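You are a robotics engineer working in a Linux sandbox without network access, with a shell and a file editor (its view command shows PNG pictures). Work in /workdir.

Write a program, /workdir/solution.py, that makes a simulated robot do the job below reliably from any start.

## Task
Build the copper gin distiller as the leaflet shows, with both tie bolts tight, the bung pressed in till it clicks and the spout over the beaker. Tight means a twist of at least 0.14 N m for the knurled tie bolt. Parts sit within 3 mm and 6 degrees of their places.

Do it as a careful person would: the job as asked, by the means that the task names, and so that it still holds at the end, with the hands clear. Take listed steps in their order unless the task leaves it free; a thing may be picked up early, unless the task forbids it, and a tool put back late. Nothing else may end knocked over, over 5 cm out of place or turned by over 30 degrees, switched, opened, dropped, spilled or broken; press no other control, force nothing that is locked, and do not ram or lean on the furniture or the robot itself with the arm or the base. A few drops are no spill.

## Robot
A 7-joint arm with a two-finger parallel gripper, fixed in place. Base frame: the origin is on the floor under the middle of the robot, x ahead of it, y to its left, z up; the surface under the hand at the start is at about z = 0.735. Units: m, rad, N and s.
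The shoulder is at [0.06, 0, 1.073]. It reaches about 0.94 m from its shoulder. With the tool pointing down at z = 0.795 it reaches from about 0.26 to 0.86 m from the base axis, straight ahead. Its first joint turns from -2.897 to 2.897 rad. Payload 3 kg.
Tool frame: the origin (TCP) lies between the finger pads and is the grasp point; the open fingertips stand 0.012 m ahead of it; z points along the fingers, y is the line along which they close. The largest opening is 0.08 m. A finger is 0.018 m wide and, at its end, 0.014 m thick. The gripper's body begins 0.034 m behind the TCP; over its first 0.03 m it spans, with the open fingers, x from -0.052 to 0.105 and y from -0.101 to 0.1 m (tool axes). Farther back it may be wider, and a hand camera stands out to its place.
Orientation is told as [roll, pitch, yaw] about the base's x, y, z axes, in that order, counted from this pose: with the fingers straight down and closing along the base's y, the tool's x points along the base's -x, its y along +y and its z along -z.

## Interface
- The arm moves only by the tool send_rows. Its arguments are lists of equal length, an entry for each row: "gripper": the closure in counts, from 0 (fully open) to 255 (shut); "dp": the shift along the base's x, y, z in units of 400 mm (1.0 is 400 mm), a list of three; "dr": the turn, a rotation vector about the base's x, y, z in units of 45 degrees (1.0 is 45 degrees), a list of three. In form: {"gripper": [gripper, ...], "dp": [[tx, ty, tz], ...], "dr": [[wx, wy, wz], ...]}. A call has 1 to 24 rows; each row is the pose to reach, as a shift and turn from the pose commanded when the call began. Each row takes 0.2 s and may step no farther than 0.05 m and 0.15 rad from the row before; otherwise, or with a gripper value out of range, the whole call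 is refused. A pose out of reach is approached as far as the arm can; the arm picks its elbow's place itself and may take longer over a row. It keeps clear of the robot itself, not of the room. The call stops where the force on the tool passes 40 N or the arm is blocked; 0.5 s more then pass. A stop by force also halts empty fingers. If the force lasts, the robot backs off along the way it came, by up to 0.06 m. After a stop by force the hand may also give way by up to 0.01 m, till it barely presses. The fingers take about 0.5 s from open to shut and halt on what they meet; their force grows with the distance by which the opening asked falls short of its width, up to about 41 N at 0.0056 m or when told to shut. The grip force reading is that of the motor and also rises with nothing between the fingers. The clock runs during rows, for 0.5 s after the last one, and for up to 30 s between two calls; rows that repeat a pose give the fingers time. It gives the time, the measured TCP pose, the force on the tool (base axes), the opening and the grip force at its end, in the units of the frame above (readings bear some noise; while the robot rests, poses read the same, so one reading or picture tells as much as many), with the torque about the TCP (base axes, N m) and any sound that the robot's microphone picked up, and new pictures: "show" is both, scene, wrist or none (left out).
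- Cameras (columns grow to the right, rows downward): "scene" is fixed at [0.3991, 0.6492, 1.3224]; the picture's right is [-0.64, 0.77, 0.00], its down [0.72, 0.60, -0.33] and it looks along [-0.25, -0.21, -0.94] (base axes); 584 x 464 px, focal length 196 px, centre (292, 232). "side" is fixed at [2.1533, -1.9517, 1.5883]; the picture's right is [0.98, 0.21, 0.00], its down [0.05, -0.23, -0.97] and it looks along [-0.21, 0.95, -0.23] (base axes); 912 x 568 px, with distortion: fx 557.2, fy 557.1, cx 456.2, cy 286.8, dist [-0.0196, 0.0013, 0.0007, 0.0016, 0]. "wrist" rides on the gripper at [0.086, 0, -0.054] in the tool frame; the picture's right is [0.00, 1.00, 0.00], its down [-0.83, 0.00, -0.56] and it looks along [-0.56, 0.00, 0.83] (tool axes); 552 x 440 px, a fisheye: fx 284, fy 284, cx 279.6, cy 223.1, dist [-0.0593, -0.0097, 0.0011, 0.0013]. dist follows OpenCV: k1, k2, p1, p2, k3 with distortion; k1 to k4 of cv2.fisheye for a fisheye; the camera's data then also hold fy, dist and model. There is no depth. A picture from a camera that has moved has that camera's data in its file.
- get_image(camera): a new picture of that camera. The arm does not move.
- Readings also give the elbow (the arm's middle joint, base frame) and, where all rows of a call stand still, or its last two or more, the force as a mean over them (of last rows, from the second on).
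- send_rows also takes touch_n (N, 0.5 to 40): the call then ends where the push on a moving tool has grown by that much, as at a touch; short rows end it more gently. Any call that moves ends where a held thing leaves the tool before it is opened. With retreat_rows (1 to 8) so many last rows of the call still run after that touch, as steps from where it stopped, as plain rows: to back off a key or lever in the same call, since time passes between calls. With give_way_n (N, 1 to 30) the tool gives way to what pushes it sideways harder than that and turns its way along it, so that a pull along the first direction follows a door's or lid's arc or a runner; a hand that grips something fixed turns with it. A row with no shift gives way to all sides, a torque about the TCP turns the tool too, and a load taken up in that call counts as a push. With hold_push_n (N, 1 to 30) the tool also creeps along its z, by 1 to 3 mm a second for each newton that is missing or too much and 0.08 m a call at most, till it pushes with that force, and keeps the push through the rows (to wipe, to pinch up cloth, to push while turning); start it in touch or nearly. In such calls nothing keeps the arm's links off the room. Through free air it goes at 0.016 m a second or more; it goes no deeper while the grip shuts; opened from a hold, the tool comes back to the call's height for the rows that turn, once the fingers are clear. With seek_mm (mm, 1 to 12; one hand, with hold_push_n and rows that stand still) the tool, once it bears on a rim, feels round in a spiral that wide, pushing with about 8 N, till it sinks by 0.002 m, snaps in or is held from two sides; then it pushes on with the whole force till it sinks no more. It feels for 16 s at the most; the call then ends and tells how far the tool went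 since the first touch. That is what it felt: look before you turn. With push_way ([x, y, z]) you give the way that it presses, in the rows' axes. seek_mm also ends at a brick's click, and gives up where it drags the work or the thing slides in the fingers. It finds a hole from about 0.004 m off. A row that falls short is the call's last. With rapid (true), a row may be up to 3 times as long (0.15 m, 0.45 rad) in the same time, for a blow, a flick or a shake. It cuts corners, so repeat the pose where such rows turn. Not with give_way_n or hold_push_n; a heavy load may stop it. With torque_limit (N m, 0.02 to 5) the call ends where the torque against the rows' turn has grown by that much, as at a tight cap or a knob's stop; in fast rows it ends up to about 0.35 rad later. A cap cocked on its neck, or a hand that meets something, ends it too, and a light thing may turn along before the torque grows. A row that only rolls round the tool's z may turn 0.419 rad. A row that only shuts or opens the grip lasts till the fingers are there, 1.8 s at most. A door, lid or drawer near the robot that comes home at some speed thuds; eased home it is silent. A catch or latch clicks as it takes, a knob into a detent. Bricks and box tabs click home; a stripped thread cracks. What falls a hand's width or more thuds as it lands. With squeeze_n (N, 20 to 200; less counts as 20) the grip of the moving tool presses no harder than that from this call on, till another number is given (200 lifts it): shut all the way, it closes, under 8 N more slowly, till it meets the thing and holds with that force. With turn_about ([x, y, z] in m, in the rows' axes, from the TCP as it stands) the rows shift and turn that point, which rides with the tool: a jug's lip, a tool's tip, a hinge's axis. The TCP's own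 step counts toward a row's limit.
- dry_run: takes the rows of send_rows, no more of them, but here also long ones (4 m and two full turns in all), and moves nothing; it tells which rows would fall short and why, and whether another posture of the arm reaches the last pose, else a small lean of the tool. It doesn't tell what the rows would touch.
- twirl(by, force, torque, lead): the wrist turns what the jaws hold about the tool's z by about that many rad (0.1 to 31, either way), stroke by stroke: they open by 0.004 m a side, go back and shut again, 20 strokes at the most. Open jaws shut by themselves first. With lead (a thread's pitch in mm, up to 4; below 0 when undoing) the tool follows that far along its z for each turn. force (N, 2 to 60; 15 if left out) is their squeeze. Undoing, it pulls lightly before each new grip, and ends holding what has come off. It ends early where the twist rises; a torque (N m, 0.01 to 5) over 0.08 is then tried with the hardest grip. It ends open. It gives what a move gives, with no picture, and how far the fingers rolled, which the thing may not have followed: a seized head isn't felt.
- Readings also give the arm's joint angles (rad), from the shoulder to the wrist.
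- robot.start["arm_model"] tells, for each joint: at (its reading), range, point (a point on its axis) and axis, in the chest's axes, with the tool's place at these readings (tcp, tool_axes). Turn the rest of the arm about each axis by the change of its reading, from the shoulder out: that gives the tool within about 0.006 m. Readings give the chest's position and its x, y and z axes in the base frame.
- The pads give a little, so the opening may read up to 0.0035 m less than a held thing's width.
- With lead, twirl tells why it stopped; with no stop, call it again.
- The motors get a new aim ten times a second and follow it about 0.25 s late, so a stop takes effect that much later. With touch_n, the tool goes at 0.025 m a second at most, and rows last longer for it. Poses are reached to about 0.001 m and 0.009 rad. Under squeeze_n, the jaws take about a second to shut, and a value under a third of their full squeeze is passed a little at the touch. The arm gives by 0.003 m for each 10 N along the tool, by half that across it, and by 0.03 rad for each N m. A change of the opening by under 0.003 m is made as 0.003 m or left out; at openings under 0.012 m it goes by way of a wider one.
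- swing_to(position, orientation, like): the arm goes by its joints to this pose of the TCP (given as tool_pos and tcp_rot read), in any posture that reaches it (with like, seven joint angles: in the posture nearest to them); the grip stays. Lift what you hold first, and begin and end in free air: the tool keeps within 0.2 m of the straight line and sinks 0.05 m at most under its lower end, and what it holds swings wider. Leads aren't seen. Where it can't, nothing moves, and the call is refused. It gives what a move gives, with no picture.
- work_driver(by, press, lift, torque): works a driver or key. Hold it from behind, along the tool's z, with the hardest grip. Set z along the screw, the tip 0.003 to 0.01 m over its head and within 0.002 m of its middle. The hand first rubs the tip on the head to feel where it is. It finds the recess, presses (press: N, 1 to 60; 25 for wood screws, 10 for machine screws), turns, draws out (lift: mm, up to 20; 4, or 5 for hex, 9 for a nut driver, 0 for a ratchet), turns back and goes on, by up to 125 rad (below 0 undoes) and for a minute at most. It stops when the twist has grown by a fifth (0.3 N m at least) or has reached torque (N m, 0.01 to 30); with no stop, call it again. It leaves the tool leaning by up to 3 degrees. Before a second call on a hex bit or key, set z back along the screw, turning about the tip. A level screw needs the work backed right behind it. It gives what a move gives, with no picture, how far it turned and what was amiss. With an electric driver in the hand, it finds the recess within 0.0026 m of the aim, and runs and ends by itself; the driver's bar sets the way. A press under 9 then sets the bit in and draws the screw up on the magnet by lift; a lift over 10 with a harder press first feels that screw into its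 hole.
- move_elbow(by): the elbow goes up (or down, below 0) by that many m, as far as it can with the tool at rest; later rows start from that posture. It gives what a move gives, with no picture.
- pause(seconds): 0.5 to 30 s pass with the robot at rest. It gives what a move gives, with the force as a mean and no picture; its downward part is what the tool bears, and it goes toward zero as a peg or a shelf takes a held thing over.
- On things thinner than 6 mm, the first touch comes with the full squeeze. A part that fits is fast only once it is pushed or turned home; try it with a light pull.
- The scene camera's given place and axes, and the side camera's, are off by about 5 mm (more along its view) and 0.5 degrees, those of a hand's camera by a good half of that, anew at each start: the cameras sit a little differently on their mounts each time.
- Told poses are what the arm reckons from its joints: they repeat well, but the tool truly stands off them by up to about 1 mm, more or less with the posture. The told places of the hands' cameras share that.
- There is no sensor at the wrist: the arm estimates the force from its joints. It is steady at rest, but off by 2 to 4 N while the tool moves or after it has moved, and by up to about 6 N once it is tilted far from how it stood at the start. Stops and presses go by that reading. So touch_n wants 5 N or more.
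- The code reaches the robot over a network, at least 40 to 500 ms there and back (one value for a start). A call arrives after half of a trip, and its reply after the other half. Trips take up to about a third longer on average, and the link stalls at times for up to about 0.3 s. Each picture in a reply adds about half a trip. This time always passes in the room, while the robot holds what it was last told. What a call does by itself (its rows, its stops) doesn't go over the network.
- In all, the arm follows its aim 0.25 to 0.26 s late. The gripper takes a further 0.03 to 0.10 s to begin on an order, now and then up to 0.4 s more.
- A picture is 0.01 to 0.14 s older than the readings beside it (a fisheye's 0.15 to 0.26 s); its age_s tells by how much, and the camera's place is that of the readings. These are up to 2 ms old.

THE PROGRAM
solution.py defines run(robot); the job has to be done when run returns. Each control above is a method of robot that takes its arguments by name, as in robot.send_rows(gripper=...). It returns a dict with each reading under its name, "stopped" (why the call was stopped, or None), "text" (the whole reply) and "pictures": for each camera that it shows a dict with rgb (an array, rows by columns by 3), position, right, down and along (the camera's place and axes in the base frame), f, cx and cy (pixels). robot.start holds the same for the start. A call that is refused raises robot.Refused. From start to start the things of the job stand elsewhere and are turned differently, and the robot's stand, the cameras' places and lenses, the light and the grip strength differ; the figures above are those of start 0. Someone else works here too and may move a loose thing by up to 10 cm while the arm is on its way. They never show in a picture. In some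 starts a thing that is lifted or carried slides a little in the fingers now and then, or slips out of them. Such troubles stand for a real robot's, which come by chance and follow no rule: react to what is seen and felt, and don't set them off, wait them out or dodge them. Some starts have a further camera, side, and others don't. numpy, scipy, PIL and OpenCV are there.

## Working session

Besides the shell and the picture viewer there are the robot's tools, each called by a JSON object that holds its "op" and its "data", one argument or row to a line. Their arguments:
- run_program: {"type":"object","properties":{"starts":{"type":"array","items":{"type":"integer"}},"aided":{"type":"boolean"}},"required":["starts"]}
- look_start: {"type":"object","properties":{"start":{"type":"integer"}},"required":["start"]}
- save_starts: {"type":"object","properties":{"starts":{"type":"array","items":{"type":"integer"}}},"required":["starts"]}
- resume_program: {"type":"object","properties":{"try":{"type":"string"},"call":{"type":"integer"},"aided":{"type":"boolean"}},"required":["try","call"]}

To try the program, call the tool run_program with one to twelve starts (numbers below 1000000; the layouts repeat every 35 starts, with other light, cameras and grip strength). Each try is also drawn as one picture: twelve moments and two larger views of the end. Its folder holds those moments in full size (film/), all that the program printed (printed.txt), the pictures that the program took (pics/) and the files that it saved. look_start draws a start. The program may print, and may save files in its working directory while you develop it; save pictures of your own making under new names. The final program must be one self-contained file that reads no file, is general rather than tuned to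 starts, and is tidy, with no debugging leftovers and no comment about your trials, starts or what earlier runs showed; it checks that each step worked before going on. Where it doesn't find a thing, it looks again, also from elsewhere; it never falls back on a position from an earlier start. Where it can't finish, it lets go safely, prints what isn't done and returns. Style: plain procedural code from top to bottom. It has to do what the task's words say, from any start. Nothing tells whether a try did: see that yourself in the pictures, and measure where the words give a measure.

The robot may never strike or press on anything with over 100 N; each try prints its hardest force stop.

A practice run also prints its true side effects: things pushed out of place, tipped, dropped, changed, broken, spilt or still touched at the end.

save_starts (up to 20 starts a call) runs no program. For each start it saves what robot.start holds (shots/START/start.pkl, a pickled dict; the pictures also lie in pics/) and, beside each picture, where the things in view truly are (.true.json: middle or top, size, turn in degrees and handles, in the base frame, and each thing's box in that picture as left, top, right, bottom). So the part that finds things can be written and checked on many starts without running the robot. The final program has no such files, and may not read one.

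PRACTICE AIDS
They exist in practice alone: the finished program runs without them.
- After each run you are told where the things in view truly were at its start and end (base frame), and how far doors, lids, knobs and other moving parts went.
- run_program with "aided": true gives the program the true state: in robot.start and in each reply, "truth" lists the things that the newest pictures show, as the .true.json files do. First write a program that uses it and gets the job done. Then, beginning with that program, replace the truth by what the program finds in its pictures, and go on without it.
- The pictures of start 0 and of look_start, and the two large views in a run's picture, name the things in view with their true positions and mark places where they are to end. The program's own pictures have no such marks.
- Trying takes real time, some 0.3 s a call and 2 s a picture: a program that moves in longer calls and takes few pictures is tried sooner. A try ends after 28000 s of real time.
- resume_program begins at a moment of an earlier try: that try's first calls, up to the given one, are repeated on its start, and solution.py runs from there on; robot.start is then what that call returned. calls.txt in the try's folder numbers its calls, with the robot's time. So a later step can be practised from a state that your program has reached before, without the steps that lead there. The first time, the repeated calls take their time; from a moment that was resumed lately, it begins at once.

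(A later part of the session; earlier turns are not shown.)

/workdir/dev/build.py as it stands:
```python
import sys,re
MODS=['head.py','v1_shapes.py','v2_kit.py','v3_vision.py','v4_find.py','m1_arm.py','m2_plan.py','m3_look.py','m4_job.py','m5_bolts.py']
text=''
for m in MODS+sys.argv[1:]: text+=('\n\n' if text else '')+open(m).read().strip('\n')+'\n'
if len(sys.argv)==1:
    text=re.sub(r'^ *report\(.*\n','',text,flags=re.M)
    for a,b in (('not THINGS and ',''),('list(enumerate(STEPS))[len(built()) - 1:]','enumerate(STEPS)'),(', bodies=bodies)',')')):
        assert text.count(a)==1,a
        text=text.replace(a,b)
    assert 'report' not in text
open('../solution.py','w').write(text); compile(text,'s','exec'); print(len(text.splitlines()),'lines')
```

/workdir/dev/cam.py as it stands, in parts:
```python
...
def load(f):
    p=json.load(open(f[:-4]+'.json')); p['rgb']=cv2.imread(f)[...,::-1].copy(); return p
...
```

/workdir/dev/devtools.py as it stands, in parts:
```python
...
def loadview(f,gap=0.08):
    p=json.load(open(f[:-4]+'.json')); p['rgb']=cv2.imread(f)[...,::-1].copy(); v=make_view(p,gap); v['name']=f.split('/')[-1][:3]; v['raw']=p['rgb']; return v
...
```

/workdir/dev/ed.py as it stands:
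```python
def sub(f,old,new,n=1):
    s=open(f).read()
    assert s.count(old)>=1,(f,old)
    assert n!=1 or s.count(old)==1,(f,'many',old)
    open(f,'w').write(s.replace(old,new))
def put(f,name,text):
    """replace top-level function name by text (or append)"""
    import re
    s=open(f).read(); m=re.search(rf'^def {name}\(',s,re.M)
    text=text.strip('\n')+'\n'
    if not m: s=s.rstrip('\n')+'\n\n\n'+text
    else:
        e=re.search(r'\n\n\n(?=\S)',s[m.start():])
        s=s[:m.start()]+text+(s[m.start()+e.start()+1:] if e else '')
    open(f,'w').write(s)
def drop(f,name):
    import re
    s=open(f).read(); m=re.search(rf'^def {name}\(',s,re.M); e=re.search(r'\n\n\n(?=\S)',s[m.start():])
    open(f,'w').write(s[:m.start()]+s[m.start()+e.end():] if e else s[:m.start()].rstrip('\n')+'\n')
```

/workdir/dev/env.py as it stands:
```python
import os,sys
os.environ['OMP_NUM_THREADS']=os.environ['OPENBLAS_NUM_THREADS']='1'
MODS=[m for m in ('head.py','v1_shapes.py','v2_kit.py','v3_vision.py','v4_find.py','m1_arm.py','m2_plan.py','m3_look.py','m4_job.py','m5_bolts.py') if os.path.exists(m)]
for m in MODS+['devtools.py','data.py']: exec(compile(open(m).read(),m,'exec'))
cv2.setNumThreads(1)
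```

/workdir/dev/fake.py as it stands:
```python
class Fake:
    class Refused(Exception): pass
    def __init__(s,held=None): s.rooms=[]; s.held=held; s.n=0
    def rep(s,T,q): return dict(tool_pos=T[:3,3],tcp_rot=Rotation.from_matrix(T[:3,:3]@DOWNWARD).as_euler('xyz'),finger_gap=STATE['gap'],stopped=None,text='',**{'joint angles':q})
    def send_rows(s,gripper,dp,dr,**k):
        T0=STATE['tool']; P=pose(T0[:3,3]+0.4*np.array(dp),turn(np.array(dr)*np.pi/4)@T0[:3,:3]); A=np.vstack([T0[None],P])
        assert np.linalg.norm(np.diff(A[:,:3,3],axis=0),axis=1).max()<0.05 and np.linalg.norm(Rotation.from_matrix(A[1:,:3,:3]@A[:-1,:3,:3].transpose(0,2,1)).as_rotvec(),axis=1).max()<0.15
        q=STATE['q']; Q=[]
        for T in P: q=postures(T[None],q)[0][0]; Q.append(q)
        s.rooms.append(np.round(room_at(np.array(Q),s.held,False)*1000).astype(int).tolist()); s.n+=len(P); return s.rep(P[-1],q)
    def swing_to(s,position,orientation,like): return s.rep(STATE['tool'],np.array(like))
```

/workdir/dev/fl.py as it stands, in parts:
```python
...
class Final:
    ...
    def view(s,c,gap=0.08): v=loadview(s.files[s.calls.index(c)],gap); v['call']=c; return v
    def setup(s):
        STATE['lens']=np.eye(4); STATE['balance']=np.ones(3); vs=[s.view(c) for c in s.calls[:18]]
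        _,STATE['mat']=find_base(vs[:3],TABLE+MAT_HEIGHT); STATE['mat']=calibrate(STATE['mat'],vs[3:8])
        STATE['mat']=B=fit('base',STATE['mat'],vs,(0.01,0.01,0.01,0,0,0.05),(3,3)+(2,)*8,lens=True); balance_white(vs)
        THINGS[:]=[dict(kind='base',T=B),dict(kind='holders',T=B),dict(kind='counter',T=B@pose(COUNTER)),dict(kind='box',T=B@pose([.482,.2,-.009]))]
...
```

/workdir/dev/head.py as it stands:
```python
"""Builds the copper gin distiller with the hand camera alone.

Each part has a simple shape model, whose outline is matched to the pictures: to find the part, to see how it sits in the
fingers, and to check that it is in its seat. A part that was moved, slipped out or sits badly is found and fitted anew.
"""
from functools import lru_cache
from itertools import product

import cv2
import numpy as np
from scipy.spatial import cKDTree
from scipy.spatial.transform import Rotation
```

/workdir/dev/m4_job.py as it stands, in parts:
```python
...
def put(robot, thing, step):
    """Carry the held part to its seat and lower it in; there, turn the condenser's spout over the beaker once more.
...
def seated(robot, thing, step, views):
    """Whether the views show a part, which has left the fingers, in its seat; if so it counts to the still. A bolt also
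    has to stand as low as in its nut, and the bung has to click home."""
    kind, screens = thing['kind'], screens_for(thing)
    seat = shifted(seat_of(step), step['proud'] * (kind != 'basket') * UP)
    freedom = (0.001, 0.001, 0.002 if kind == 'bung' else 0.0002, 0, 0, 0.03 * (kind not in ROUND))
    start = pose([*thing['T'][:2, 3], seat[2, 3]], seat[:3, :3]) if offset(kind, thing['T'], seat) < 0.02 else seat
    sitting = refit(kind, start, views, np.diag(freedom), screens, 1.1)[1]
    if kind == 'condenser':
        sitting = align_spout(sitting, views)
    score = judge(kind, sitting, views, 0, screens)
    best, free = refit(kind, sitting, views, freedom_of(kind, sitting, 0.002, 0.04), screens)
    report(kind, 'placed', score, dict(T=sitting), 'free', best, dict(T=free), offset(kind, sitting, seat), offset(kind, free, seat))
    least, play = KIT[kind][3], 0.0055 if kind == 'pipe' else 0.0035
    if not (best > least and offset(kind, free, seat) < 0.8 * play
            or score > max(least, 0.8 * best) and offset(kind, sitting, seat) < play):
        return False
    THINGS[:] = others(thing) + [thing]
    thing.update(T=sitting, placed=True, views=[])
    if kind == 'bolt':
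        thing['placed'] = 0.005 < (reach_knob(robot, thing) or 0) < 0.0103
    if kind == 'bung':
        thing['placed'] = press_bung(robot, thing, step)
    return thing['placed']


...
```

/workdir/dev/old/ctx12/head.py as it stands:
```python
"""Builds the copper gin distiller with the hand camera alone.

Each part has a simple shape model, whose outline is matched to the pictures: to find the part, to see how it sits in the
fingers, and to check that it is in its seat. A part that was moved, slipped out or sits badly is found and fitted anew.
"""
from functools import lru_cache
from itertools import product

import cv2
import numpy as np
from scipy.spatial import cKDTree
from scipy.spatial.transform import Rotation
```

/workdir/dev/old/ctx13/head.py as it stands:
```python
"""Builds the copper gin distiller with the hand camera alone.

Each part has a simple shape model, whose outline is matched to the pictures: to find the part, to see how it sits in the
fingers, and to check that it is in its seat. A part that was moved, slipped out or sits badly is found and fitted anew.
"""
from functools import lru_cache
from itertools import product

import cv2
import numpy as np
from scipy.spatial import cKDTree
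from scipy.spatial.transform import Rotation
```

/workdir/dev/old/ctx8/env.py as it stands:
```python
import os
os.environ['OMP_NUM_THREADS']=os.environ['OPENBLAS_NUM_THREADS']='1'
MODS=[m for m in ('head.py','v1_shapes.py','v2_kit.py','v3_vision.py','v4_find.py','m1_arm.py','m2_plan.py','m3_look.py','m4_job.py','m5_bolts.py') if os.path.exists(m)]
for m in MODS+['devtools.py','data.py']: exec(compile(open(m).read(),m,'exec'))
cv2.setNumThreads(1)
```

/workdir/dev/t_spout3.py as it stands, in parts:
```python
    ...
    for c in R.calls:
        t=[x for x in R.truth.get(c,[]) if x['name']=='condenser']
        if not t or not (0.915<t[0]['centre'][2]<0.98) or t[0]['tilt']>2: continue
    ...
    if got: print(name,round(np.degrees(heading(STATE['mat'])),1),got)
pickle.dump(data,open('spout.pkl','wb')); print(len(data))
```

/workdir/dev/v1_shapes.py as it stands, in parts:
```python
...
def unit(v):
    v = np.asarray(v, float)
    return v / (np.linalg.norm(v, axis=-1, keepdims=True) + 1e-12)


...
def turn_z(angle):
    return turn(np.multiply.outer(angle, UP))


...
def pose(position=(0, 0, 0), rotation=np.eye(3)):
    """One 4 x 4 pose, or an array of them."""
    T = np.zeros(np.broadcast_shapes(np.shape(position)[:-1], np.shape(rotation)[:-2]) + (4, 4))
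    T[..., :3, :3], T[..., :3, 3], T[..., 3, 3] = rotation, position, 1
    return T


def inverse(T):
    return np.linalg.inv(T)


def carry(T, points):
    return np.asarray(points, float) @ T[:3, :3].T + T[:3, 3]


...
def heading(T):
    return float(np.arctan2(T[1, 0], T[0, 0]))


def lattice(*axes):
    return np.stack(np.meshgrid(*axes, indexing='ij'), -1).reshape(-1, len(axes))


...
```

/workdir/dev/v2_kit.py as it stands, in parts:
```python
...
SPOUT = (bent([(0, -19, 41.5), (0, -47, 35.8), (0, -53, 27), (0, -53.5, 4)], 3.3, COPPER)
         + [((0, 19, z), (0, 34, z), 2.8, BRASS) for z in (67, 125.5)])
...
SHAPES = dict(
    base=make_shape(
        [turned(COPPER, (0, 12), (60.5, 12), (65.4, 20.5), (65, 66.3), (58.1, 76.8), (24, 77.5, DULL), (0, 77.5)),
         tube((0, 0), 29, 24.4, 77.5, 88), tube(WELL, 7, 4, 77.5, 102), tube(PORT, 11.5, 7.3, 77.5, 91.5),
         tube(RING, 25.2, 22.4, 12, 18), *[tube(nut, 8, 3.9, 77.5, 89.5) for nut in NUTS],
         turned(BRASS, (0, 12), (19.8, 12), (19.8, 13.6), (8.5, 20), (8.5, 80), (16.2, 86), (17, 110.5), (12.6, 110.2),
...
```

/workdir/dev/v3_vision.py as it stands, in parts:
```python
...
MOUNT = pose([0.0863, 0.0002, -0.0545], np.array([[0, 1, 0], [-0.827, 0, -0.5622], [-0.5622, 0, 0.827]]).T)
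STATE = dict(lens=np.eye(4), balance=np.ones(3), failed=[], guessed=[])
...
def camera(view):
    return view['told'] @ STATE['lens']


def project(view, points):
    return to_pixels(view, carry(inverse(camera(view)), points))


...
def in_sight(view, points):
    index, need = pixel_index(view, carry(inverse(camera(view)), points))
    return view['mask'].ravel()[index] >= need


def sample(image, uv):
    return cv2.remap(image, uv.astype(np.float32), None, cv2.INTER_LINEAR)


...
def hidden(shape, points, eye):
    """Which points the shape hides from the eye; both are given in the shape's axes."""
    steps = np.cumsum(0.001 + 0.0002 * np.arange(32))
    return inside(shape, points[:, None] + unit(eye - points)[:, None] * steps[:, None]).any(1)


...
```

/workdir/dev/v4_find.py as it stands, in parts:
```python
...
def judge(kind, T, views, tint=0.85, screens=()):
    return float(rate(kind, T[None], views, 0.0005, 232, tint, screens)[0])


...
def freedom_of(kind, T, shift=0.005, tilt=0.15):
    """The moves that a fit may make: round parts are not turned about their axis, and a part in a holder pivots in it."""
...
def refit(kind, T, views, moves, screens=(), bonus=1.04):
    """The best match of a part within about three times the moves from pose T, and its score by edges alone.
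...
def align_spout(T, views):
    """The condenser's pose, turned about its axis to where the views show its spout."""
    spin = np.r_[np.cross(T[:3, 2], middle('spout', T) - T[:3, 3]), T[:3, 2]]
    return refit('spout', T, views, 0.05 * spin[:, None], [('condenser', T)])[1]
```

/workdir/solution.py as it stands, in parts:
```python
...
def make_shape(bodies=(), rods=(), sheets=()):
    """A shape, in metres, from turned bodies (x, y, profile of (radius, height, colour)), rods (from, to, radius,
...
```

```bash
cd /workdir/dev; cat > t_spout4.py <<'E'
exec(open('fl.py').read())
data=[d for d in pickle.load(open('spout.pkl','rb')) if not d['run'].startswith('033') and (d['run']!='022_start2' or d['call'] in (510,514,562,940,942,946,994))]
for s,(x,y,yaw) in {55:(.422,.374,-44),36:(.457,.407,-44),37:(.422,.375,-44),39:(.462,.065,-91),44:(.511,.067,-90),128:(.562,.114,-86)}.items():
    F=Final(f'033_start{s}'); F.setup()
    T=pose([x,y,0.833],turn_z(np.radians(yaw)))@pose([0,0.0116,0])
    got=[]
    for c in F.calls[-40:]:
        v=F.view(c); tool=v['told']@inverse(MOUNT)
        if np.linalg.norm((tool-T)[:2,3])<0.03 and (tool-T)[2,3]<0.26: got.append((c,round((tool-T)[2,3],3)))
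    print(s,got,np.degrees(heading(STATE['mat'])))
    for c,_ in got[-(2 if s==128 else 1):]:
        data.append(dict(run=f'033_start{s}',call=c,file=F.files[F.calls.index(c)],T=T,lens=STATE['lens'].copy(),balance=STATE['balance'].copy()))
for d in data:
    STATE.update(lens=d['lens'],balance=d['balance'])
    v=loadview(d['file'],0.021); d['starts']=[]
    for a in (-6,-3,0,3,6):
        T=d['T']@pose(rotation=turn_z(np.radians(a)))
        d['starts'].append(refit('condenser',T,[v],np.diag((0.001,0.001,0.0003,0.005,0.005,0.03)),[],1.1)[1])
pickle.dump(data,open('spout2.pkl','wb')); print(len(data))
E
time python t_spout4.py
cat > t_spout5.py <<'E'
exec(open('fl.py').read())
data=pickle.load(open('spout2.pkl','rb'))
def test(fn,verbose=False):
    E=[]
    for d in data:
        STATE.update(lens=d['lens'],balance=d['balance'])
        if 'v' not in d: d['v']=loadview(d['file'],0.021)
        e=[np.degrees(heading(inverse(d['T'])@fn(T,[d['v']]))) for T in d['starts']]
        E.append(e)
        if verbose: print(d['run'],d['call'],np.round(e,1))
    E=np.array(E); print(fn.__name__,'mean',E.mean().round(2),'rms',np.sqrt((E**2).mean()).round(2),'>2:',(abs(E)>2).mean().round(3),'>3:',(abs(E)>3).mean().round(3),'max',abs(E).max().round(1))
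    return E
if __name__=='__main__': test(align_spout,True)
E
time python t_spout5.py
```

```text
55 [(895, np.float64(0.22)), (897, np.float64(0.2)), (901, np.float64(0.174)), (905, np.float64(0.215))] -45.04386614056897
36 [(873, np.float64(0.219)), (875, np.float64(0.199)), (879, np.float64(0.172)), (883, np.float64(0.212))] -45.08856051654179
37 [(896, np.float64(0.219)), (898, np.float64(0.201)), (902, np.float64(0.174)), (906, np.float64(0.214))] -44.95488595246822
39 [(860, np.float64(0.22)), (862, np.float64(0.199)), (866, np.float64(0.174)), (870, np.float64(0.213))] -89.98843264226443
44 [(886, np.float64(0.221)), (888, np.float64(0.202)), (892, np.float64(0.175)), (896, np.float64(0.215))] -90.00881770577332
128 [(921, np.float64(0.218)), (923, np.float64(0.198)), (927, np.float64(0.172)), (931, np.float64(0.213))] -89.96868761611933
76
022_start2 510 [-7.6 -0.6  1.   2.2  4.2]
022_start2 514 [-0.7  1.2  1.8  2.6  4.3]
022_start2 562 [-1.4  1.9  2.5  3.   3.4]
022_start2 940 [-2.2  0.1 -0.4  4.2  4.8]
022_start2 942 [-2.1 -0.  -0.6  1.7  5.2]
022_start2 946 [-1.2 -0.2  0.2  1.   5.4]
022_start2 994 [-1.8 -0.1  0.2  3.2  3.8]
023_start12 1089 [-0.2 -0.1 -0.3  0.2  0.9]
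023_start12 1091 [-1.5 -3.6  0.2  3.4  1.4]
023_start12 1096 [-1.7 -0.9  0.2  0.4  1. ]
023_start14 748 [-0.  -0.7  0.1  1.4  0.5]
023_start14 750 [-0.8 -0.6 -0.3 -0.1  0.1]
023_start14 755 [-1.3 -0.9 -0.3 -0.   0.5]
023_start15 821 [0.3 0.5 0.7 0.9 1.3]
023_start15 823 [-0.5 -0.2  0.1  0.5  0.7]
023_start15 828 [-0.7 -0.1  0.1  1.4  2.9]
023_start18 772 [1.9 2.1 2.4 3.  3.3]
023_start18 774 [-2.3 -2.   0.3  1.7  2.4]
023_start18 779 [-1.1 -0.8  0.9  1.4  0.1]
024_start13 804 [-3.5 -3.4  0.9  1.8  1.7]
024_start13 806 [-6.3  0.3  2.1  2.3  2.5]
024_start13 811 [-1.3 -1.4  1.6  2.   2. ]
024_start19 729 [-1.1 -1.6 -1.   1.4  3. ]
024_start19 731 [-2.5 -2.3 -1.9  2.4  2.6]
024_start19 736 [ 2.2  1.7 -1.6  3.   3.4]
024_start20 814 [-0.4  0.5  0.3  2.8  0.2]
024_start20 816 [0.1 0.5 0.4 3.2 1.8]
024_start20 821 [-1.8 -1.5  0.1  2.7  1.8]
024_start8 712 [-1.2 -1.3 -0.2  0.1  0.5]
024_start8 714 [-1.4 -1.  -0.3 -0.3  0.6]
024_start8 719 [-2.2 -1.9 -1.3 -1.1 -0.5]
027_start24 779 [-0.6  2.2  2.3  3.2  3.6]
027_start24 781 [-3.   1.6  2.1  2.3  2.6]
027_start24 786 [-1.9 -1.1 -1.1 -0.6  0.2]
027_start24 789 [-2.1 -2.9  0.5  0.6  0.9]
027_start24 793 [-3.3 -2.7 -2.  -1.8 -0.7]
027_start24 798 [-2.6 -2.9  0.9  2.   2.2]
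027_start24 818 [-7.  -1.4  0.4  0.2  1.1]
027_start24 822 [-2.5 -2.7 -2.1 -0.8 -0.4]
027_start24 827 [-2.8 -2.8 -2.   1.8  0.3]
027_start24 888 [-2.3 -1.6  0.6  0.7  1.2]
027_start24 891 [-1.  -0.8  0.1  0.1  0. ]
027_start24 897 [-0.8 -0.5  0.2  0.2  0.9]
027_start24 899 [-0.1  0.   0.1  0.3  0.8]
027_start24 904 [-1.  -0.7 -0.1 -0.   1. ]
027_start25 837 [-0.9 -0.2 -0.7  0.6  2.3]
027_start25 839 [-0.7 -0.5 -0.3 -0.   0.1]
027_start25 844 [-2.  -1.6 -0.9 -0.7  1.6]
027_start25 848 [-2.1 -0.6 -0.2  1.1  1.7]
027_start25 852 [-2.6 -2.1 -1.6 -0.8 -0.4]
027_start25 857 [-1.4 -2.1 -0.9  1.5  2.2]
027_start25 861 [-1.1 -0.5 -0.2  0.9  1.3]
027_start25 875 [-2.5 -2.6 -0.2  1.   1.4]
027_start25 880 [-2.4 -2.1 -1.3  0.8 -0.6]
027_start25 885 [-2.3 -2.1 -0.3  0.1  1.7]
027_start25 941 [-2.4 -2.5 -1.6 -1.7 -1.2]
027_start25 944 [-3.4 -3.4 -2.1  0.3  1.2]
027_start25 950 [ 0.9 -2.4  1.6  1.2  2.1]
027_start25 952 [ 0.3  0.2 -0.2  0.6  1.1]
027_start25 957 [-1.6 -2.  -1.1 -1.  -0.7]
027_start26 926 [-0.5 -0.1  1.5  1.9  2.3]
027_start26 928 [-0.7 -0.3 -0.3  3.4  1.1]
027_start26 933 [0.3 1.3 1.8 2.2 2.6]
027_start27 809 [0.  0.  0.6 0.4 3.8]
027_start27 811 [-1.1 -1.  -0.8  3.3 -0.6]
027_start27 816 [-1.  -0.6 -0.6  3.8  3.3]
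027_start29 913 [-0.7 -0.6 -0.4  3.4  4.1]
027_start29 915 [-0.9 -0.5 -0.4  3.6  3.6]
027_start29 920 [-0.2 -1.   0.3  3.2  1.6]
033_start55 905 [0.9 1.3 1.3 2.5 2.6]
033_start36 883 [-2.  -1.1 -1.1  0.8  1.1]
033_start37 906 [-1.9 -2.  -0.9  0.9  1.7]
033_start39 870 [-2.2 -0.  -0.1  0.6  1.6]
033_start44 896 [-0.8 -0.6 -0.   0.4  0.7]
033_start128 927 [-2.  -2.2 -1.5 -1.6 -0.6]
033_start128 931 [-1.3 -1.9 -0.6 -1.6 -1.3]
align_spout mean 0.08 rms 1.84 >2: 0.287 >3: 0.095 max 7.6
real	1m29.636s
user	1m29.150s
sys	0m0.367s

real	0m26.624s
user	0m25.949s
sys	0m0.664s
```

```bash
cd /workdir/dev; grep -n "^def \(carry\|pose\|turn_z\|lattice\|unit\|ramp\|shifted\)" -A7 head.py v1_shapes.py | head -70; cat > t_spout6.py <<'E'
__name__='x'
exec(open('t_spout5.py').read())
print(len(SHAPES['spout']['lines']))
def make(mode,shift=1,sat=0.1,bright=0.1,out=1.45,near=0.023,prior=0.02):
    def fn(T,views):
        spins,shifts=lattice(np.radians(np.arange(-14,14.1,0.4)),np.arange(-3,4)*0.0005*shift if shift else [0.]).T
        poses=T@pose(np.outer(shifts,[1,0,0]),turn_z(spins))
        score=-prior*(shifts/0.001)**2
        for view in views:
            eye=carry(inverse(T),camera(view)[:3,3]); rods=SHAPES['spout']['lines']
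            rods=rods[(np.abs(rods[:,1])>near)&(np.abs(rods[:,4])>0.9)&~hidden(SHAPES['condenser'],rods[:,:3],eye)&in_sight(view,carry(T,rods[:,:3]))]
            if not len(rods): continue
            across=unit(np.cross(rods[:,3:6],eye-rods[:,:3]))*rods[:,6:]
            pts=(rods[:,None,:3]+across[:,None]*np.array([-out,out,-.8,-.5,-.2,.2,.5,.8])[:,None]).reshape(-1,3)
            uv=project(view,(poses[:,:3,:3]@pts.T+poses[:,:3,3:]).transpose(0,2,1))
            if mode=='mat':
                m=sample(view['colours'][...,:2].max(-1),uv).reshape(len(poses),-1,8)/255
                score=score+(m[...,2:].mean(-1)-m[...,:2].mean(-1)).mean(1)
            else:
                c=np.log(sample(view['rgb'],uv)+12).reshape(len(poses),-1,8,3)
                c=c-(1-bright)*c.mean(-1,keepdims=True)
                d=np.linalg.norm(c[:,:,2:,None]-c[:,:,None,:2],axis=-1).min(-1)
                score=score+(d/(d+sat)).mean((1,2))
        return poses[score.argmax()]
    fn.__name__=f'{mode} shift {shift} sat {sat} bright {bright} out {out} prior {prior}'
    return fn
test(make('mat',0)); test(make('mat',1))
for sat in (0.1,0.3):
  for bright in (0.1,0.3,1):
    for sh in (0,1): test(make('col',sh,sat,bright))
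E
time python t_spout6.py
```

```text
v1_shapes.py:8:def unit(v):
v1_shapes.py-9-    v = np.asarray(v, float)
v1_shapes.py-10-    return v / (np.linalg.norm(v, axis=-1, keepdims=True) + 1e-12)
v1_shapes.py-11-
v1_shapes.py-12-
v1_shapes.py:13:def ramp(x, low, high):
v1_shapes.py-14-    return np.clip((x - low) / (high - low), 0, 1)
v1_shapes.py-15-
v1_shapes.py-16-
v1_shapes.py-17-def wrap(angle):
v1_shapes.py-18-    return (angle + np.pi) % (2 * np.pi) - np.pi
v1_shapes.py-19-
v1_shapes.py-20-
--
v1_shapes.py:25:def turn_z(angle):
v1_shapes.py-26-    return turn(np.multiply.outer(angle, UP))
v1_shapes.py-27-
v1_shapes.py-28-
v1_shapes.py-29-def turn_between(a, b):
v1_shapes.py-30-    axis = np.cross(unit(a), unit(b))
v1_shapes.py-31-    if np.linalg.norm(axis) < 1e-9:
v1_shapes.py-32-        axis = 1e-9 * np.cross(a, [1.0, 0.3, 0.2])
--
v1_shapes.py:40:def pose(position=(0, 0, 0), rotation=np.eye(3)):
v1_shapes.py-41-    """One 4 x 4 pose, or an array of them."""
v1_shapes.py-42-    T = np.zeros(np.broadcast_shapes(np.shape(position)[:-1], np.shape(rotation)[:-2]) + (4, 4))
v1_shapes.py-43-    T[..., :3, :3], T[..., :3, 3], T[..., 3, 3] = rotation, position, 1
v1_shapes.py-44-    return T
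v1_shapes.py-45-
v1_shapes.py-46-
v1_shapes.py-47-def inverse(T):
--
v1_shapes.py:51:def carry(T, points):
v1_shapes.py-52-    return np.asarray(points, float) @ T[:3, :3].T + T[:3, 3]
v1_shapes.py-53-
v1_shapes.py-54-
v1_shapes.py:55:def shifted(T, shift):
v1_shapes.py-56-    return pose(T[..., :3, 3] + shift, T[..., :3, :3])
v1_shapes.py-57-
v1_shapes.py-58-
v1_shapes.py-59-def heading(T):
v1_shapes.py-60-    return float(np.arctan2(T[1, 0], T[0, 0]))
v1_shapes.py-61-
v1_shapes.py-62-
v1_shapes.py:63:def lattice(*axes):
v1_shapes.py-64-    return np.stack(np.meshgrid(*axes, indexing='ij'), -1).reshape(-1, len(axes))
v1_shapes.py-65-
v1_shapes.py-66-
v1_shapes.py-67-def spread(rows, count):
v1_shapes.py-68-    """So many rows, taken evenly from an array."""
v1_shapes.py-69-    return rows[(np.arange(count) * 0.618034 % 1 * len(rows)).astype(int)]
v1_shapes.py-70-
32
mat shift 0 sat 0.1 bright 0.1 out 1.45 prior 0.02 mean 0.32 rms 1.98 >2: 0.071 >3: 0.058 max 9.6
mat shift 1 sat 0.1 bright 0.1 out 1.45 prior 0.02 mean 0.25 rms 2.17 >2: 0.158 >3: 0.124 max 8.5
col shift 0 sat 0.1 bright 0.1 out 1.45 prior 0.02 mean 0.16 rms 1.27 >2: 0.142 >3: 0.013 max 3.3
col shift 1 sat 0.1 bright 0.1 out 1.45 prior 0.02 mean 0.21 rms 0.81 >2: 0.053 >3: 0.003 max 3.2
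col shift 0 sat 0.1 bright 0.3 out 1.45 prior 0.02 mean 0.23 rms 1.14 >2: 0.082 >3: 0.0 max 3.0
col shift 1 sat 0.1 bright 0.3 out 1.45 prior 0.02 mean 0.22 rms 0.87 >2: 0.047 >3: 0.0 max 2.8
col shift 0 sat 0.1 bright 1 out 1.45 prior 0.02 mean 0.62 rms 1.72 >2: 0.155 >3: 0.018 max 10.2
col shift 1 sat 0.1 bright 1 out 1.45 prior 0.02 mean 0.5 rms 1.56 >2: 0.111 >3: 0.024 max 10.2
col shift 0 sat 0.3 bright 0.1 out 1.45 prior 0.02 mean 0.15 rms 1.3 >2: 0.158 >3: 0.013 max 3.5
col shift 1 sat 0.3 bright 0.1 out 1.45 prior 0.02 mean 0.17 rms 0.99 >2: 0.103 >3: 0.0 max 2.8
col shift 0 sat 0.3 bright 0.3 out 1.45 prior 0.02 mean 0.26 rms 1.25 >2: 0.121 >3: 0.0 max 3.0
col shift 1 sat 0.3 bright 0.3 out 1.45 prior 0.02 mean 0.24 rms 0.91 >2: 0.055 >3: 0.0 max 2.8
col shift 0 sat 0.3 bright 1 out 1.45 prior 0.02 mean 0.69 rms 1.81 >2: 0.197 >3: 0.024 max 10.2
col shift 1 sat 0.3 bright 1 out 1.45 prior 0.02 mean 0.65 rms 1.63 >2: 0.139 >3: 0.026 max 10.2
real	0m30.133s
user	0m29.496s
sys	0m0.632s
```

```bash
cd /workdir/dev; grep -n "spout" head.py v?_*.py m?_*.py sim.py fake.py dbg.py| cut -c1-160; cat > t_spout7.py <<'E'
__name__='x'
exec(open('t_spout5.py').read())
print(np.array_equal(SHAPES['spout']['lines'],SHAPES['condenser']['lines']))
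def make(bright=0.2,out=1.45,near=0.023,ps=0.1,pa=10,allrods=False):
    def fn(T, views):
        shape, offsets = SHAPES['condenser'], np.array([-out, out, -0.8, -0.5, -0.2, 0.2, 0.5, 0.8])
        rods = shape['lines'][(np.abs(shape['lines'][:, 1]) > near) & (allrods | (np.abs(shape['lines'][:, 4]) > 0.9))]
        spins, shifts = lattice(np.radians(np.arange(-14, 14.1, 0.4)), np.arange(-1.5, 1.6, 0.5)).T
        poses, scores = T @ pose(np.outer(shifts, [0.001, 0, 0]), turn_z(spins)), -pa * spins ** 2 - ps * shifts ** 2
        for view in views:
            eye = carry(inverse(T), camera(view)[:3, 3])
            across = unit(np.cross(rods[:, 3:6], eye - rods[:, :3])) * rods[:, 6:]
            points = (rods[:, None, :3] + across[:, None] * offsets[:, None]).reshape(-1, 3)
            uv = project(view, (poses[:, :3, :3] @ points.T + poses[:, :3, 3:]).transpose(0, 2, 1))
            hues = np.log(sample(view['rgb'], uv) + 12).reshape(len(poses), len(rods), -1, 3)
            hues -= (1-bright) * hues.mean(-1, keepdims=True)
            contrast = np.linalg.norm(hues[:, :, 2:, None] - hues[:, :, None, :2], axis=-1).min(-1)
            seen = in_sight(view, carry(T, rods[:, :3])) & ~hidden(shape, rods[:, :3], eye)
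            scores += (contrast / (contrast + 0.1)).mean(2) @ seen
        return T @ pose(rotation=turn_z(spins[scores.argmax()]))
    fn.__name__=f'bright {bright} out {out} ps {ps} pa {pa} all {allrods}'
    return fn
for kw in (dict(),dict(pa=0),dict(pa=30),dict(ps=0.02),dict(ps=0.3),dict(out=1.3),dict(out=1.7),dict(allrods=True),dict(allrods=True,ps=0.02)): test(make(**kw))
E
time python t_spout7.py
```

```text
v2_kit.py:25:    spout=make_shape(rods=SPOUT),
v4_find.py:213:def align_spout(T, views):
v4_find.py:214:    """The condenser's pose, turned about its axis to where the views show its spout."""
v4_find.py:215:    spin = np.r_[np.cross(T[:3, 2], middle('spout', T) - T[:3, 3]), T[:3, 2]]
v4_find.py:216:    return refit('spout', T, views, 0.05 * spin[:, None], [('condenser', T)])[1]
m2_plan.py:180:    the widths, and what speaks against each. The camera should see the condenser's spout and a fallen bolt's tip;
m4_job.py:80:        T = align_spout(T, [view])
m4_job.py:178:    """Carry the held part to its seat and lower it in; there, turn the condenser's spout over the beaker once more.
m4_job.py:242:        sitting = align_spout(sitting, views)
True
bright 0.2 out 1.45 ps 0.1 pa 10 all False mean 0.18 rms 0.82 >2: 0.042 >3: 0.0 max 2.8
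bright 0.2 out 1.45 ps 0.1 pa 0 all False mean 0.19 rms 0.81 >2: 0.039 >3: 0.0 max 2.8
bright 0.2 out 1.45 ps 0.1 pa 30 all False mean 0.1 rms 1.02 >2: 0.071 >3: 0.011 max 4.2
bright 0.2 out 1.45 ps 0.02 pa 10 all False mean 0.14 rms 0.89 >2: 0.047 >3: 0.0 max 2.8
bright 0.2 out 1.45 ps 0.3 pa 10 all False mean 0.2 rms 0.87 >2: 0.055 >3: 0.008 max 3.2
bright 0.2 out 1.3 ps 0.1 pa 10 all False mean -0.04 rms 1.04 >2: 0.087 >3: 0.005 max 3.2
bright 0.2 out 1.7 ps 0.1 pa 10 all False mean 0.07 rms 0.84 >2: 0.039 >3: 0.0 max 2.8
bright 0.2 out 1.45 ps 0.1 pa 10 all True mean -0.08 rms 0.93 >2: 0.045 >3: 0.0 max 2.9
bright 0.2 out 1.45 ps 0.02 pa 10 all True mean -0.17 rms 1.04 >2: 0.068 >3: 0.0 max 2.9
real	0m44.807s
user	0m44.159s
sys	0m0.623s
```

```bash
cd /workdir/dev; python - <<'E'
from ed import *
put('v4_find.py','align_spout','''def align_spout(T, views):
    """The condenser's pose, turned about its axis to where its spout and nipples differ most in hue from what lies
    on both sides of them. They are so thin that their edges can't be told from the glints on them."""
    shape, offsets = SHAPES['condenser'], np.array([-1.55, 1.55, -0.8, -0.5, -0.2, 0.2, 0.5, 0.8])
    rods = shape['lines'][(np.abs(shape['lines'][:, [1, 4]]) > [0.023, 0.9]).all(1)]
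    spins, shifts = lattice(np.radians(np.arange(-14, 14.1, 0.4)), np.arange(-1.5, 1.6, 0.5)).T
    poses, scores = T @ pose(np.outer(shifts, [0.001, 0, 0]), turn_z(spins)), -5 * spins ** 2 - 0.1 * shifts ** 2
    for view in views:
        eye = carry(inverse(T), camera(view)[:3, 3])
        across = unit(np.cross(rods[:, 3:6], eye - rods[:, :3])) * rods[:, 6:]
        points = (rods[:, None, :3] + across[:, None] * offsets[:, None]).reshape(-1, 3)
        uv = project(view, (poses[:, :3, :3] @ points.T + poses[:, :3, 3:]).transpose(0, 2, 1))
        hues = np.log(sample(view['rgb'], uv) + 12).reshape(len(poses), len(rods), -1, 3)
        hues -= 0.8 * hues.mean(-1, keepdims=True)
        contrast = np.linalg.norm(hues[:, :, 2:, None] - hues[:, :, None, :2], axis=-1).min(-1)
        seen = in_sight(view, carry(T, rods[:, :3])) & ~hidden(shape, rods[:, :3], eye)
        scores += (contrast / (contrast + 0.1)).mean(2) @ seen
    return T @ pose(rotation=turn_z(spins[scores.argmax()]))
''')
sub('v2_kit.py',"    spout=make_shape(rods=SPOUT),\n","")
sub('m4_job.py','''    sitting = refit(kind, start, views, np.diag(freedom), screens, 1.1)[1]
    if kind == 'condenser':
        sitting = align_spout(sitting, views)
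    score = judge(kind, sitting, views, 0, screens)
    best, free = refit(kind, sitting, views, freedom_of(kind, sitting, 0.002, 0.04), screens)
''','''    score, sitting = refit(kind, start, views, np.diag(freedom), screens, 1.1)
    best, free = refit(kind, sitting, views, freedom_of(kind, sitting, 0.002, 0.04), screens)
    if kind == 'condenser':
        sitting, free = align_spout(sitting, views), align_spout(free, views)
''')
E
python build.py; diff ../solution.py old/final_033.py | head -70; cat sim.py; python t_spout5.py | tail -22
```

```text
1814 lines
185a186
>     spout=make_shape(rods=SPOUT),
664,680c665,667
<     """The condenser's pose, turned about its axis to where its spout and nipples differ most in hue from what lies
<     on both sides of them. They are so thin that their edges can't be told from the glints on them."""
<     shape, offsets = SHAPES['condenser'], np.array([-1.55, 1.55, -0.8, -0.5, -0.2, 0.2, 0.5, 0.8])
<     rods = shape['lines'][(np.abs(shape['lines'][:, [1, 4]]) > [0.023, 0.9]).all(1)]
<     spins, shifts = lattice(np.radians(np.arange(-14, 14.1, 0.4)), np.arange(-1.5, 1.6, 0.5)).T
<     poses, scores = T @ pose(np.outer(shifts, [0.001, 0, 0]), turn_z(spins)), -5 * spins ** 2 - 0.1 * shifts ** 2
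<     for view in views:
<         eye = carry(inverse(T), camera(view)[:3, 3])
<         across = unit(np.cross(rods[:, 3:6], eye - rods[:, :3])) * rods[:, 6:]
<         points = (rods[:, None, :3] + across[:, None] * offsets[:, None]).reshape(-1, 3)
<         uv = project(view, (poses[:, :3, :3] @ points.T + poses[:, :3, 3:]).transpose(0, 2, 1))
<         hues = np.log(sample(view['rgb'], uv) + 12).reshape(len(poses), len(rods), -1, 3)
<         hues -= 0.8 * hues.mean(-1, keepdims=True)
<         contrast = np.linalg.norm(hues[:, :, 2:, None] - hues[:, :, None, :2], axis=-1).min(-1)
<         seen = in_sight(view, carry(T, rods[:, :3])) & ~hidden(shape, rods[:, :3], eye)
<         scores += (contrast / (contrast + 0.1)).mean(2) @ seen
<     return T @ pose(rotation=turn_z(spins[scores.argmax()]))
---
>     """The condenser's pose, turned about its axis to where the views show its spout."""
>     spin = np.r_[np.cross(T[:3, 2], middle('spout', T) - T[:3, 3]), T[:3, 2]]
>     return refit('spout', T, views, 0.05 * spin[:, None], [('condenser', T)])[1]
1590,1591c1577
<     score, sitting = refit(kind, start, views, np.diag(freedom), screens, 1.1)
<     best, free = refit(kind, sitting, views, freedom_of(kind, sitting, 0.002, 0.04), screens)
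---
>     sitting = refit(kind, start, views, np.diag(freedom), screens, 1.1)[1]
1593c1579,1581
<         sitting, free = align_spout(sitting, views), align_spout(free, views)
---
>         sitting = align_spout(sitting, views)
>     score = judge(kind, sitting, views, 0, screens)
>     best, free = refit(kind, sitting, views, freedom_of(kind, sitting, 0.002, 0.04), screens)
"""sim.py RUN START [slip rate] [seed]: smoke test of ../solution.py (a dbg build) in a crude world without physics, from RUN's survey"""
import os,sys,json,pickle
os.environ['OMP_NUM_THREADS']=os.environ['OPENBLAS_NUM_THREADS']='1'
os.makedirs(f'/tmp/sim{sys.argv[2]}',exist_ok=True); os.chdir(f'/tmp/sim{sys.argv[2]}')
exec(compile(open('/workdir/solution.py').read().replace('solids=solids)','solids=solids, bodies=bodies)'),'/workdir/solution.py','exec')); cv2.setNumThreads(1)
r=[r for r in pickle.load(open(f'/workdir/runs/{sys.argv[1]}/rec.pkl','rb'))['rec'] if r['tag']=='state'][0]
THINGS[:]=[{**t,'views':[]} for t in r['things']]; STATE.update(r['state'],balance=np.ones(3)); ARM.update(r['arm'])
W=[dict(kind=t['kind'],T=t['T'].copy()) for t in THINGS]; CAM=json.load(open('/workdir/start0/pics/000_wrist.json'))
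RGB=np.array([(200,95,40),(205,160,40),(170,25,25),(235,235,235),(200,200,200),(90,90,95),(170,170,165)]); SLIP=float((sys.argv+[0])[3]); G=np.random.default_rng(int((sys.argv+[0,0])[4]))
LENS=STATE['lens'].copy()
class Sim:
    class Refused(Exception): pass
    T,q,gap,held=STATE['tool'],STATE['q'],0.08,None
    def rep(s,stopped=None,**k): return dict(t=0,ft_force=[0]*3,torque=[0]*3,tool_pos=s.T[:3,3],tcp_rot=Rotation.from_matrix(s.T[:3,:3]@DOWNWARD).as_euler('xyz'),finger_gap=s.gap,stopped=stopped,text='',**{'joint angles':s.q},**k)
    def fall(s,w,sure=False):
        k,T=w['kind'],w['T']; B=inverse(STATE['mat'])@T; s.held=None
        for H in in_holders(k):
            if np.linalg.norm((H-T)[:2,3])<0.004 and B[2,3]<0.045 and T[2,2]>0.95: w['T']=H; return
        if not sure and s.seat is not None and np.linalg.norm((s.seat-T)[:3,3])<0.02: w['T']=shifted(T,(s.seat-T)[:3,3]); return
        R=headings(k,*([(0,0)]+LIES[k])[G.integers(1+len(LIES[k])) if (T[2,2]<0.95 or sure) and k!='bolt' else int(k=='bolt')]); R=R[G.integers(len(R))]
        for n in range(200):
            p=middle(k,T)+G.normal(size=3)*0.002*n; p[2]=ground(p[None])[0]; w['T']=resting(k,p[None],R)[0]
            if abs(p[2]-STATE['mat'][2,3])<1e-4 and cKDTree(cloud([o for o in W if o is not w])).query(cloud([w]))[0].min()>0.004: break
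    seat=None
    def send_rows(s,gripper,dp,dr,**k):
        P=pose(s.T[:3,3]+0.4*np.array(dp),turn(np.array(dr)*np.pi/4)@s.T[:3,:3]); A=np.vstack([s.T[None],P]); ask=0.08*(1-gripper[0]/255)
        assert len(P)<=24 and np.linalg.norm(np.diff(A[:,:3,3],axis=0),axis=1).max()<0.05 and np.linalg.norm(Rotation.from_matrix(A[1:,:3,:3]@A[:-1,:3,:3].transpose(0,2,1)).as_rotvec(),axis=1).max()<0.15
        if s.held and ask>s.gap: s.fall(s.held)
        if not s.held and ask<0.001<s.gap:
            for w in W:
                c=carry(inverse(s.T),cloud([w])); c=c[(np.abs(c)<[0.009,s.gap/2,0.012]).all(1)]
                if len(c) and w['kind'] in KIT: s.held=w; s.gap=np.ptp(c[:,1]); s.hold=pose([0,-(c[:,1].max()+c[:,1].min())/2,0])@inverse(s.T)@w['T']; s.left=G.integers(3,25) if G.random()<SLIP else 1e9; break
        if not s.held: s.gap=ask
        for T in P:
            s.q=postures(T[None],s.q)[0][0]; s.T=T
            if s.held:
                s.held['T']=T@s.hold; s.left-=1
                if s.left<0: s.fall(s.held,True); s.gap=0; return s.rep('the held thing left the tool')
                if 'touch_n' in k and s.seat is not None and np.linalg.norm((s.held['T']-s.seat)[:2,3])<0.01 and (s.held['T']-s.seat)[2,3]<0: return s.rep('touch')
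        if k.get('touch_n',0)>=20:
            [w.update(T=shifted(w['T'],-0.007*UP)) for w in W if w['kind']=='bung']; return s.rep('touch',heard='snap')
        return s.rep()
    def swing_to(s,position,orientation,like): s.q=np.array(like); s.T=pose(position,Rotation.from_euler('xyz',orientation).as_matrix()@DOWNWARD); return s.rep()
    def twirl(s,by,torque,**k):
        w=min([w for w in W if w['kind']=='bolt'],key=lambda w:np.linalg.norm((w['T']-s.T)[:2,3])); head=[w for w in W if w['kind']=='head'][0]
        n=np.clip(((w['T']-head['T'])[2,3]+0.142)*6283,0,by); w['T']=shifted(w['T'],-n/6283*UP); return s.rep('torque asked' if n<by else None,**{'fingers rolled':n})
    def get_image(s,camera):
        told=s.T@MOUNT; C=inverse(told@LENS); im=np.full((440,552,3),130,np.uint8); polys=[]; a=np.linspace(0,2*np.pi,25)
        for w in W:
            sh,L=SHAPES[w['kind']],C@w['T']; c=middle(w['kind'],L)
            if w['kind']!='holders' and (np.linalg.norm(c)>0.7 or c[2]<0): continue
            for x,y,pr in sh['bodies']:
                for i,(p,n) in enumerate(zip(pr,pr[1:]+pr[:1])):
                    u,v=[carry(L,np.c_[x+r*np.cos(a),y+r*np.sin(a),z+0*a]/1000) for r,z,_ in (p,n)]; Q=np.stack([u[:-1],u[1:],v[1:],v[:-1]],1)
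                    N=np.cross(Q[:,2]-Q[:,0],Q[:,3]-Q[:,1]); col=(RGB[p[2]]*(0.55+0.45*(i*0.41%1))).tolist(); ok=((N*Q[:,0]).sum(1)<0)&(Q[...,2].min(1)>0.01)
                    polys+=[(np.linalg.norm(q,axis=1).mean(),uv,col) for q,uv in zip(Q[ok],to_pixels(CAM,Q[ok]))]
            for l in sh['lines'][sh['lines'][:,6]>0]:
                p,d=carry(L,l[:3]),L[:3,:3]@l[3:6]*0.002; e=unit(np.cross(d,p))*l[6]
                if p[2]>0.02: polys.append((np.linalg.norm(p),to_pixels(CAM,np.array([p-d-e,p+d-e,p+d+e,p-d+e])),RGB[0].tolist()))
        for _,uv,col in sorted(polys,key=lambda e:-e[0]): cv2.fillConvexPoly(im,np.round(uv*16).astype(np.int32),col,cv2.LINE_8,4)
        return s.rep(pictures=dict(wrist={**CAM,'rgb':im,'position':told[:3,3],'right':told[:3,0],'down':told[:3,1],'along':told[:3,2]}))
robot=Sim(); robot.start=robot.rep(); globals().get('_S',[0])[0]=int(sys.argv[2])
def learn_arm(s): pass
if os.environ.get('SURVEY'): THINGS.clear(); find_scenery=lambda k,v,a:([(1,w['T']) for w in W if w['kind']==k]+[(0,None)])[0]
else:
    def survey(robot): return THINGS[0]
_cs=choose_spin
def choose_spin(thing,step):
    robot.seat=None if step['on'][0]['kind']=='sheath' else shifted(seat_of(step),step['proud']*(step['kind']!='basket')*UP); return _cs(thing,step)
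if len(sys.argv)>5: exec(sys.argv[5])
import resource,time; (_run(_Robot(robot)) if '_run' in globals() else run(robot)); print('ended',round(time.process_time()),'s',resource.getrusage(0).ru_maxrss//1024,'MB')
027_start25 941 [ 0.1 -0.   0.  -0.1  0.2]
027_start25 944 [-0.6 -0.  -0.   0.1  0.1]
027_start25 950 [0.9 1.1 0.8 1.3 1. ]
027_start25 952 [ 0.4  0.3 -0.1  0.1  0.1]
027_start25 957 [-0.  -0.   0.1 -0.1  0.3]
027_start26 926 [-0.2 -0.3 -0.4 -0.2 -0.4]
027_start26 928 [ 0.1  0.   0.1 -0.1 -0.1]
027_start26 933 [-0.5 -0.5 -0.7 -0.4 -1.1]
027_start27 809 [0.4 0.9 0.7 0.8 0.7]
027_start27 811 [-0.8 -0.5 -0.6 -0.5 -0.7]
027_start27 816 [ 0.1  0.   0.2  0.2 -0.1]
027_start29 913 [-0.3 -0.4 -0.4 -0.1 -0.1]
027_start29 915 [-0.2 -0.4 -0.3 -0.3 -0.1]
027_start29 920 [-0.8 -0.4  2.2  2.3  2.3]
033_start55 905 [-1.3 -1.2 -1.2 -1.  -1.1]
033_start36 883 [ 0.4 -0.1 -0.   0.2  0.1]
033_start37 906 [-0.2 -0.4 -0.6 -0.4 -0.1]
033_start39 870 [-0.3  0.6  0.5 -0.2 -0.2]
033_start44 896 [-0.3 -0.2  0.1  0.1  0.8]
033_start128 927 [-1.6 -1.5 -1.6 -0.8 -1.4]
033_start128 931 [-0.4 -0.6 -0.5 -0.5 -0.3]
align_spout mean 0.13 rms 0.78 >2: 0.047 >3: 0.0 max 2.8
```

```bash
cd /workdir/dev; (SURVEY=1 timeout 560 python -u sim.py 027_start27 27 0 1 > /tmp/s1.txt 2>&1 &) ; timeout 560 python -u sim.py 027_start26 26 0.15 3 > /tmp/s2.txt 2>&1; while pgrep -f "sim.py 027_start27" >/dev/null; do sleep 3; done; tail -8 /tmp/s1.txt; tail -20 /tmp/s2.txt; python -m pyflakes ../solution.py 2>&1 | head
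```

```text
The still is built.
ended 424 s 408 MB
The beaker slipped out of the fingers.
Looking for the beaker again.
The cap slipped out of the fingers.
Looking for the cap again.
Looking for the cap again.
Looking for the cap again.
The cap slipped out of the fingers.
Looking for the cap again.
Looking for the cap again.
The head slipped out of the fingers.
Looking for the head again.
python3.13: No module named pyflakes
```

```bash
cd /workdir/dev; cp ../solution.py old/final_034.py; mkdir -p old/ctx13b; cp head.py v?_*.py m?_*.py old/ctx13b/; nohup setsid nice -n 19 python -u sim.py 027_start26 26 0.15 3 > /tmp/s2.txt 2>&1 &
sleep 1; echo started
```

```text
started
```

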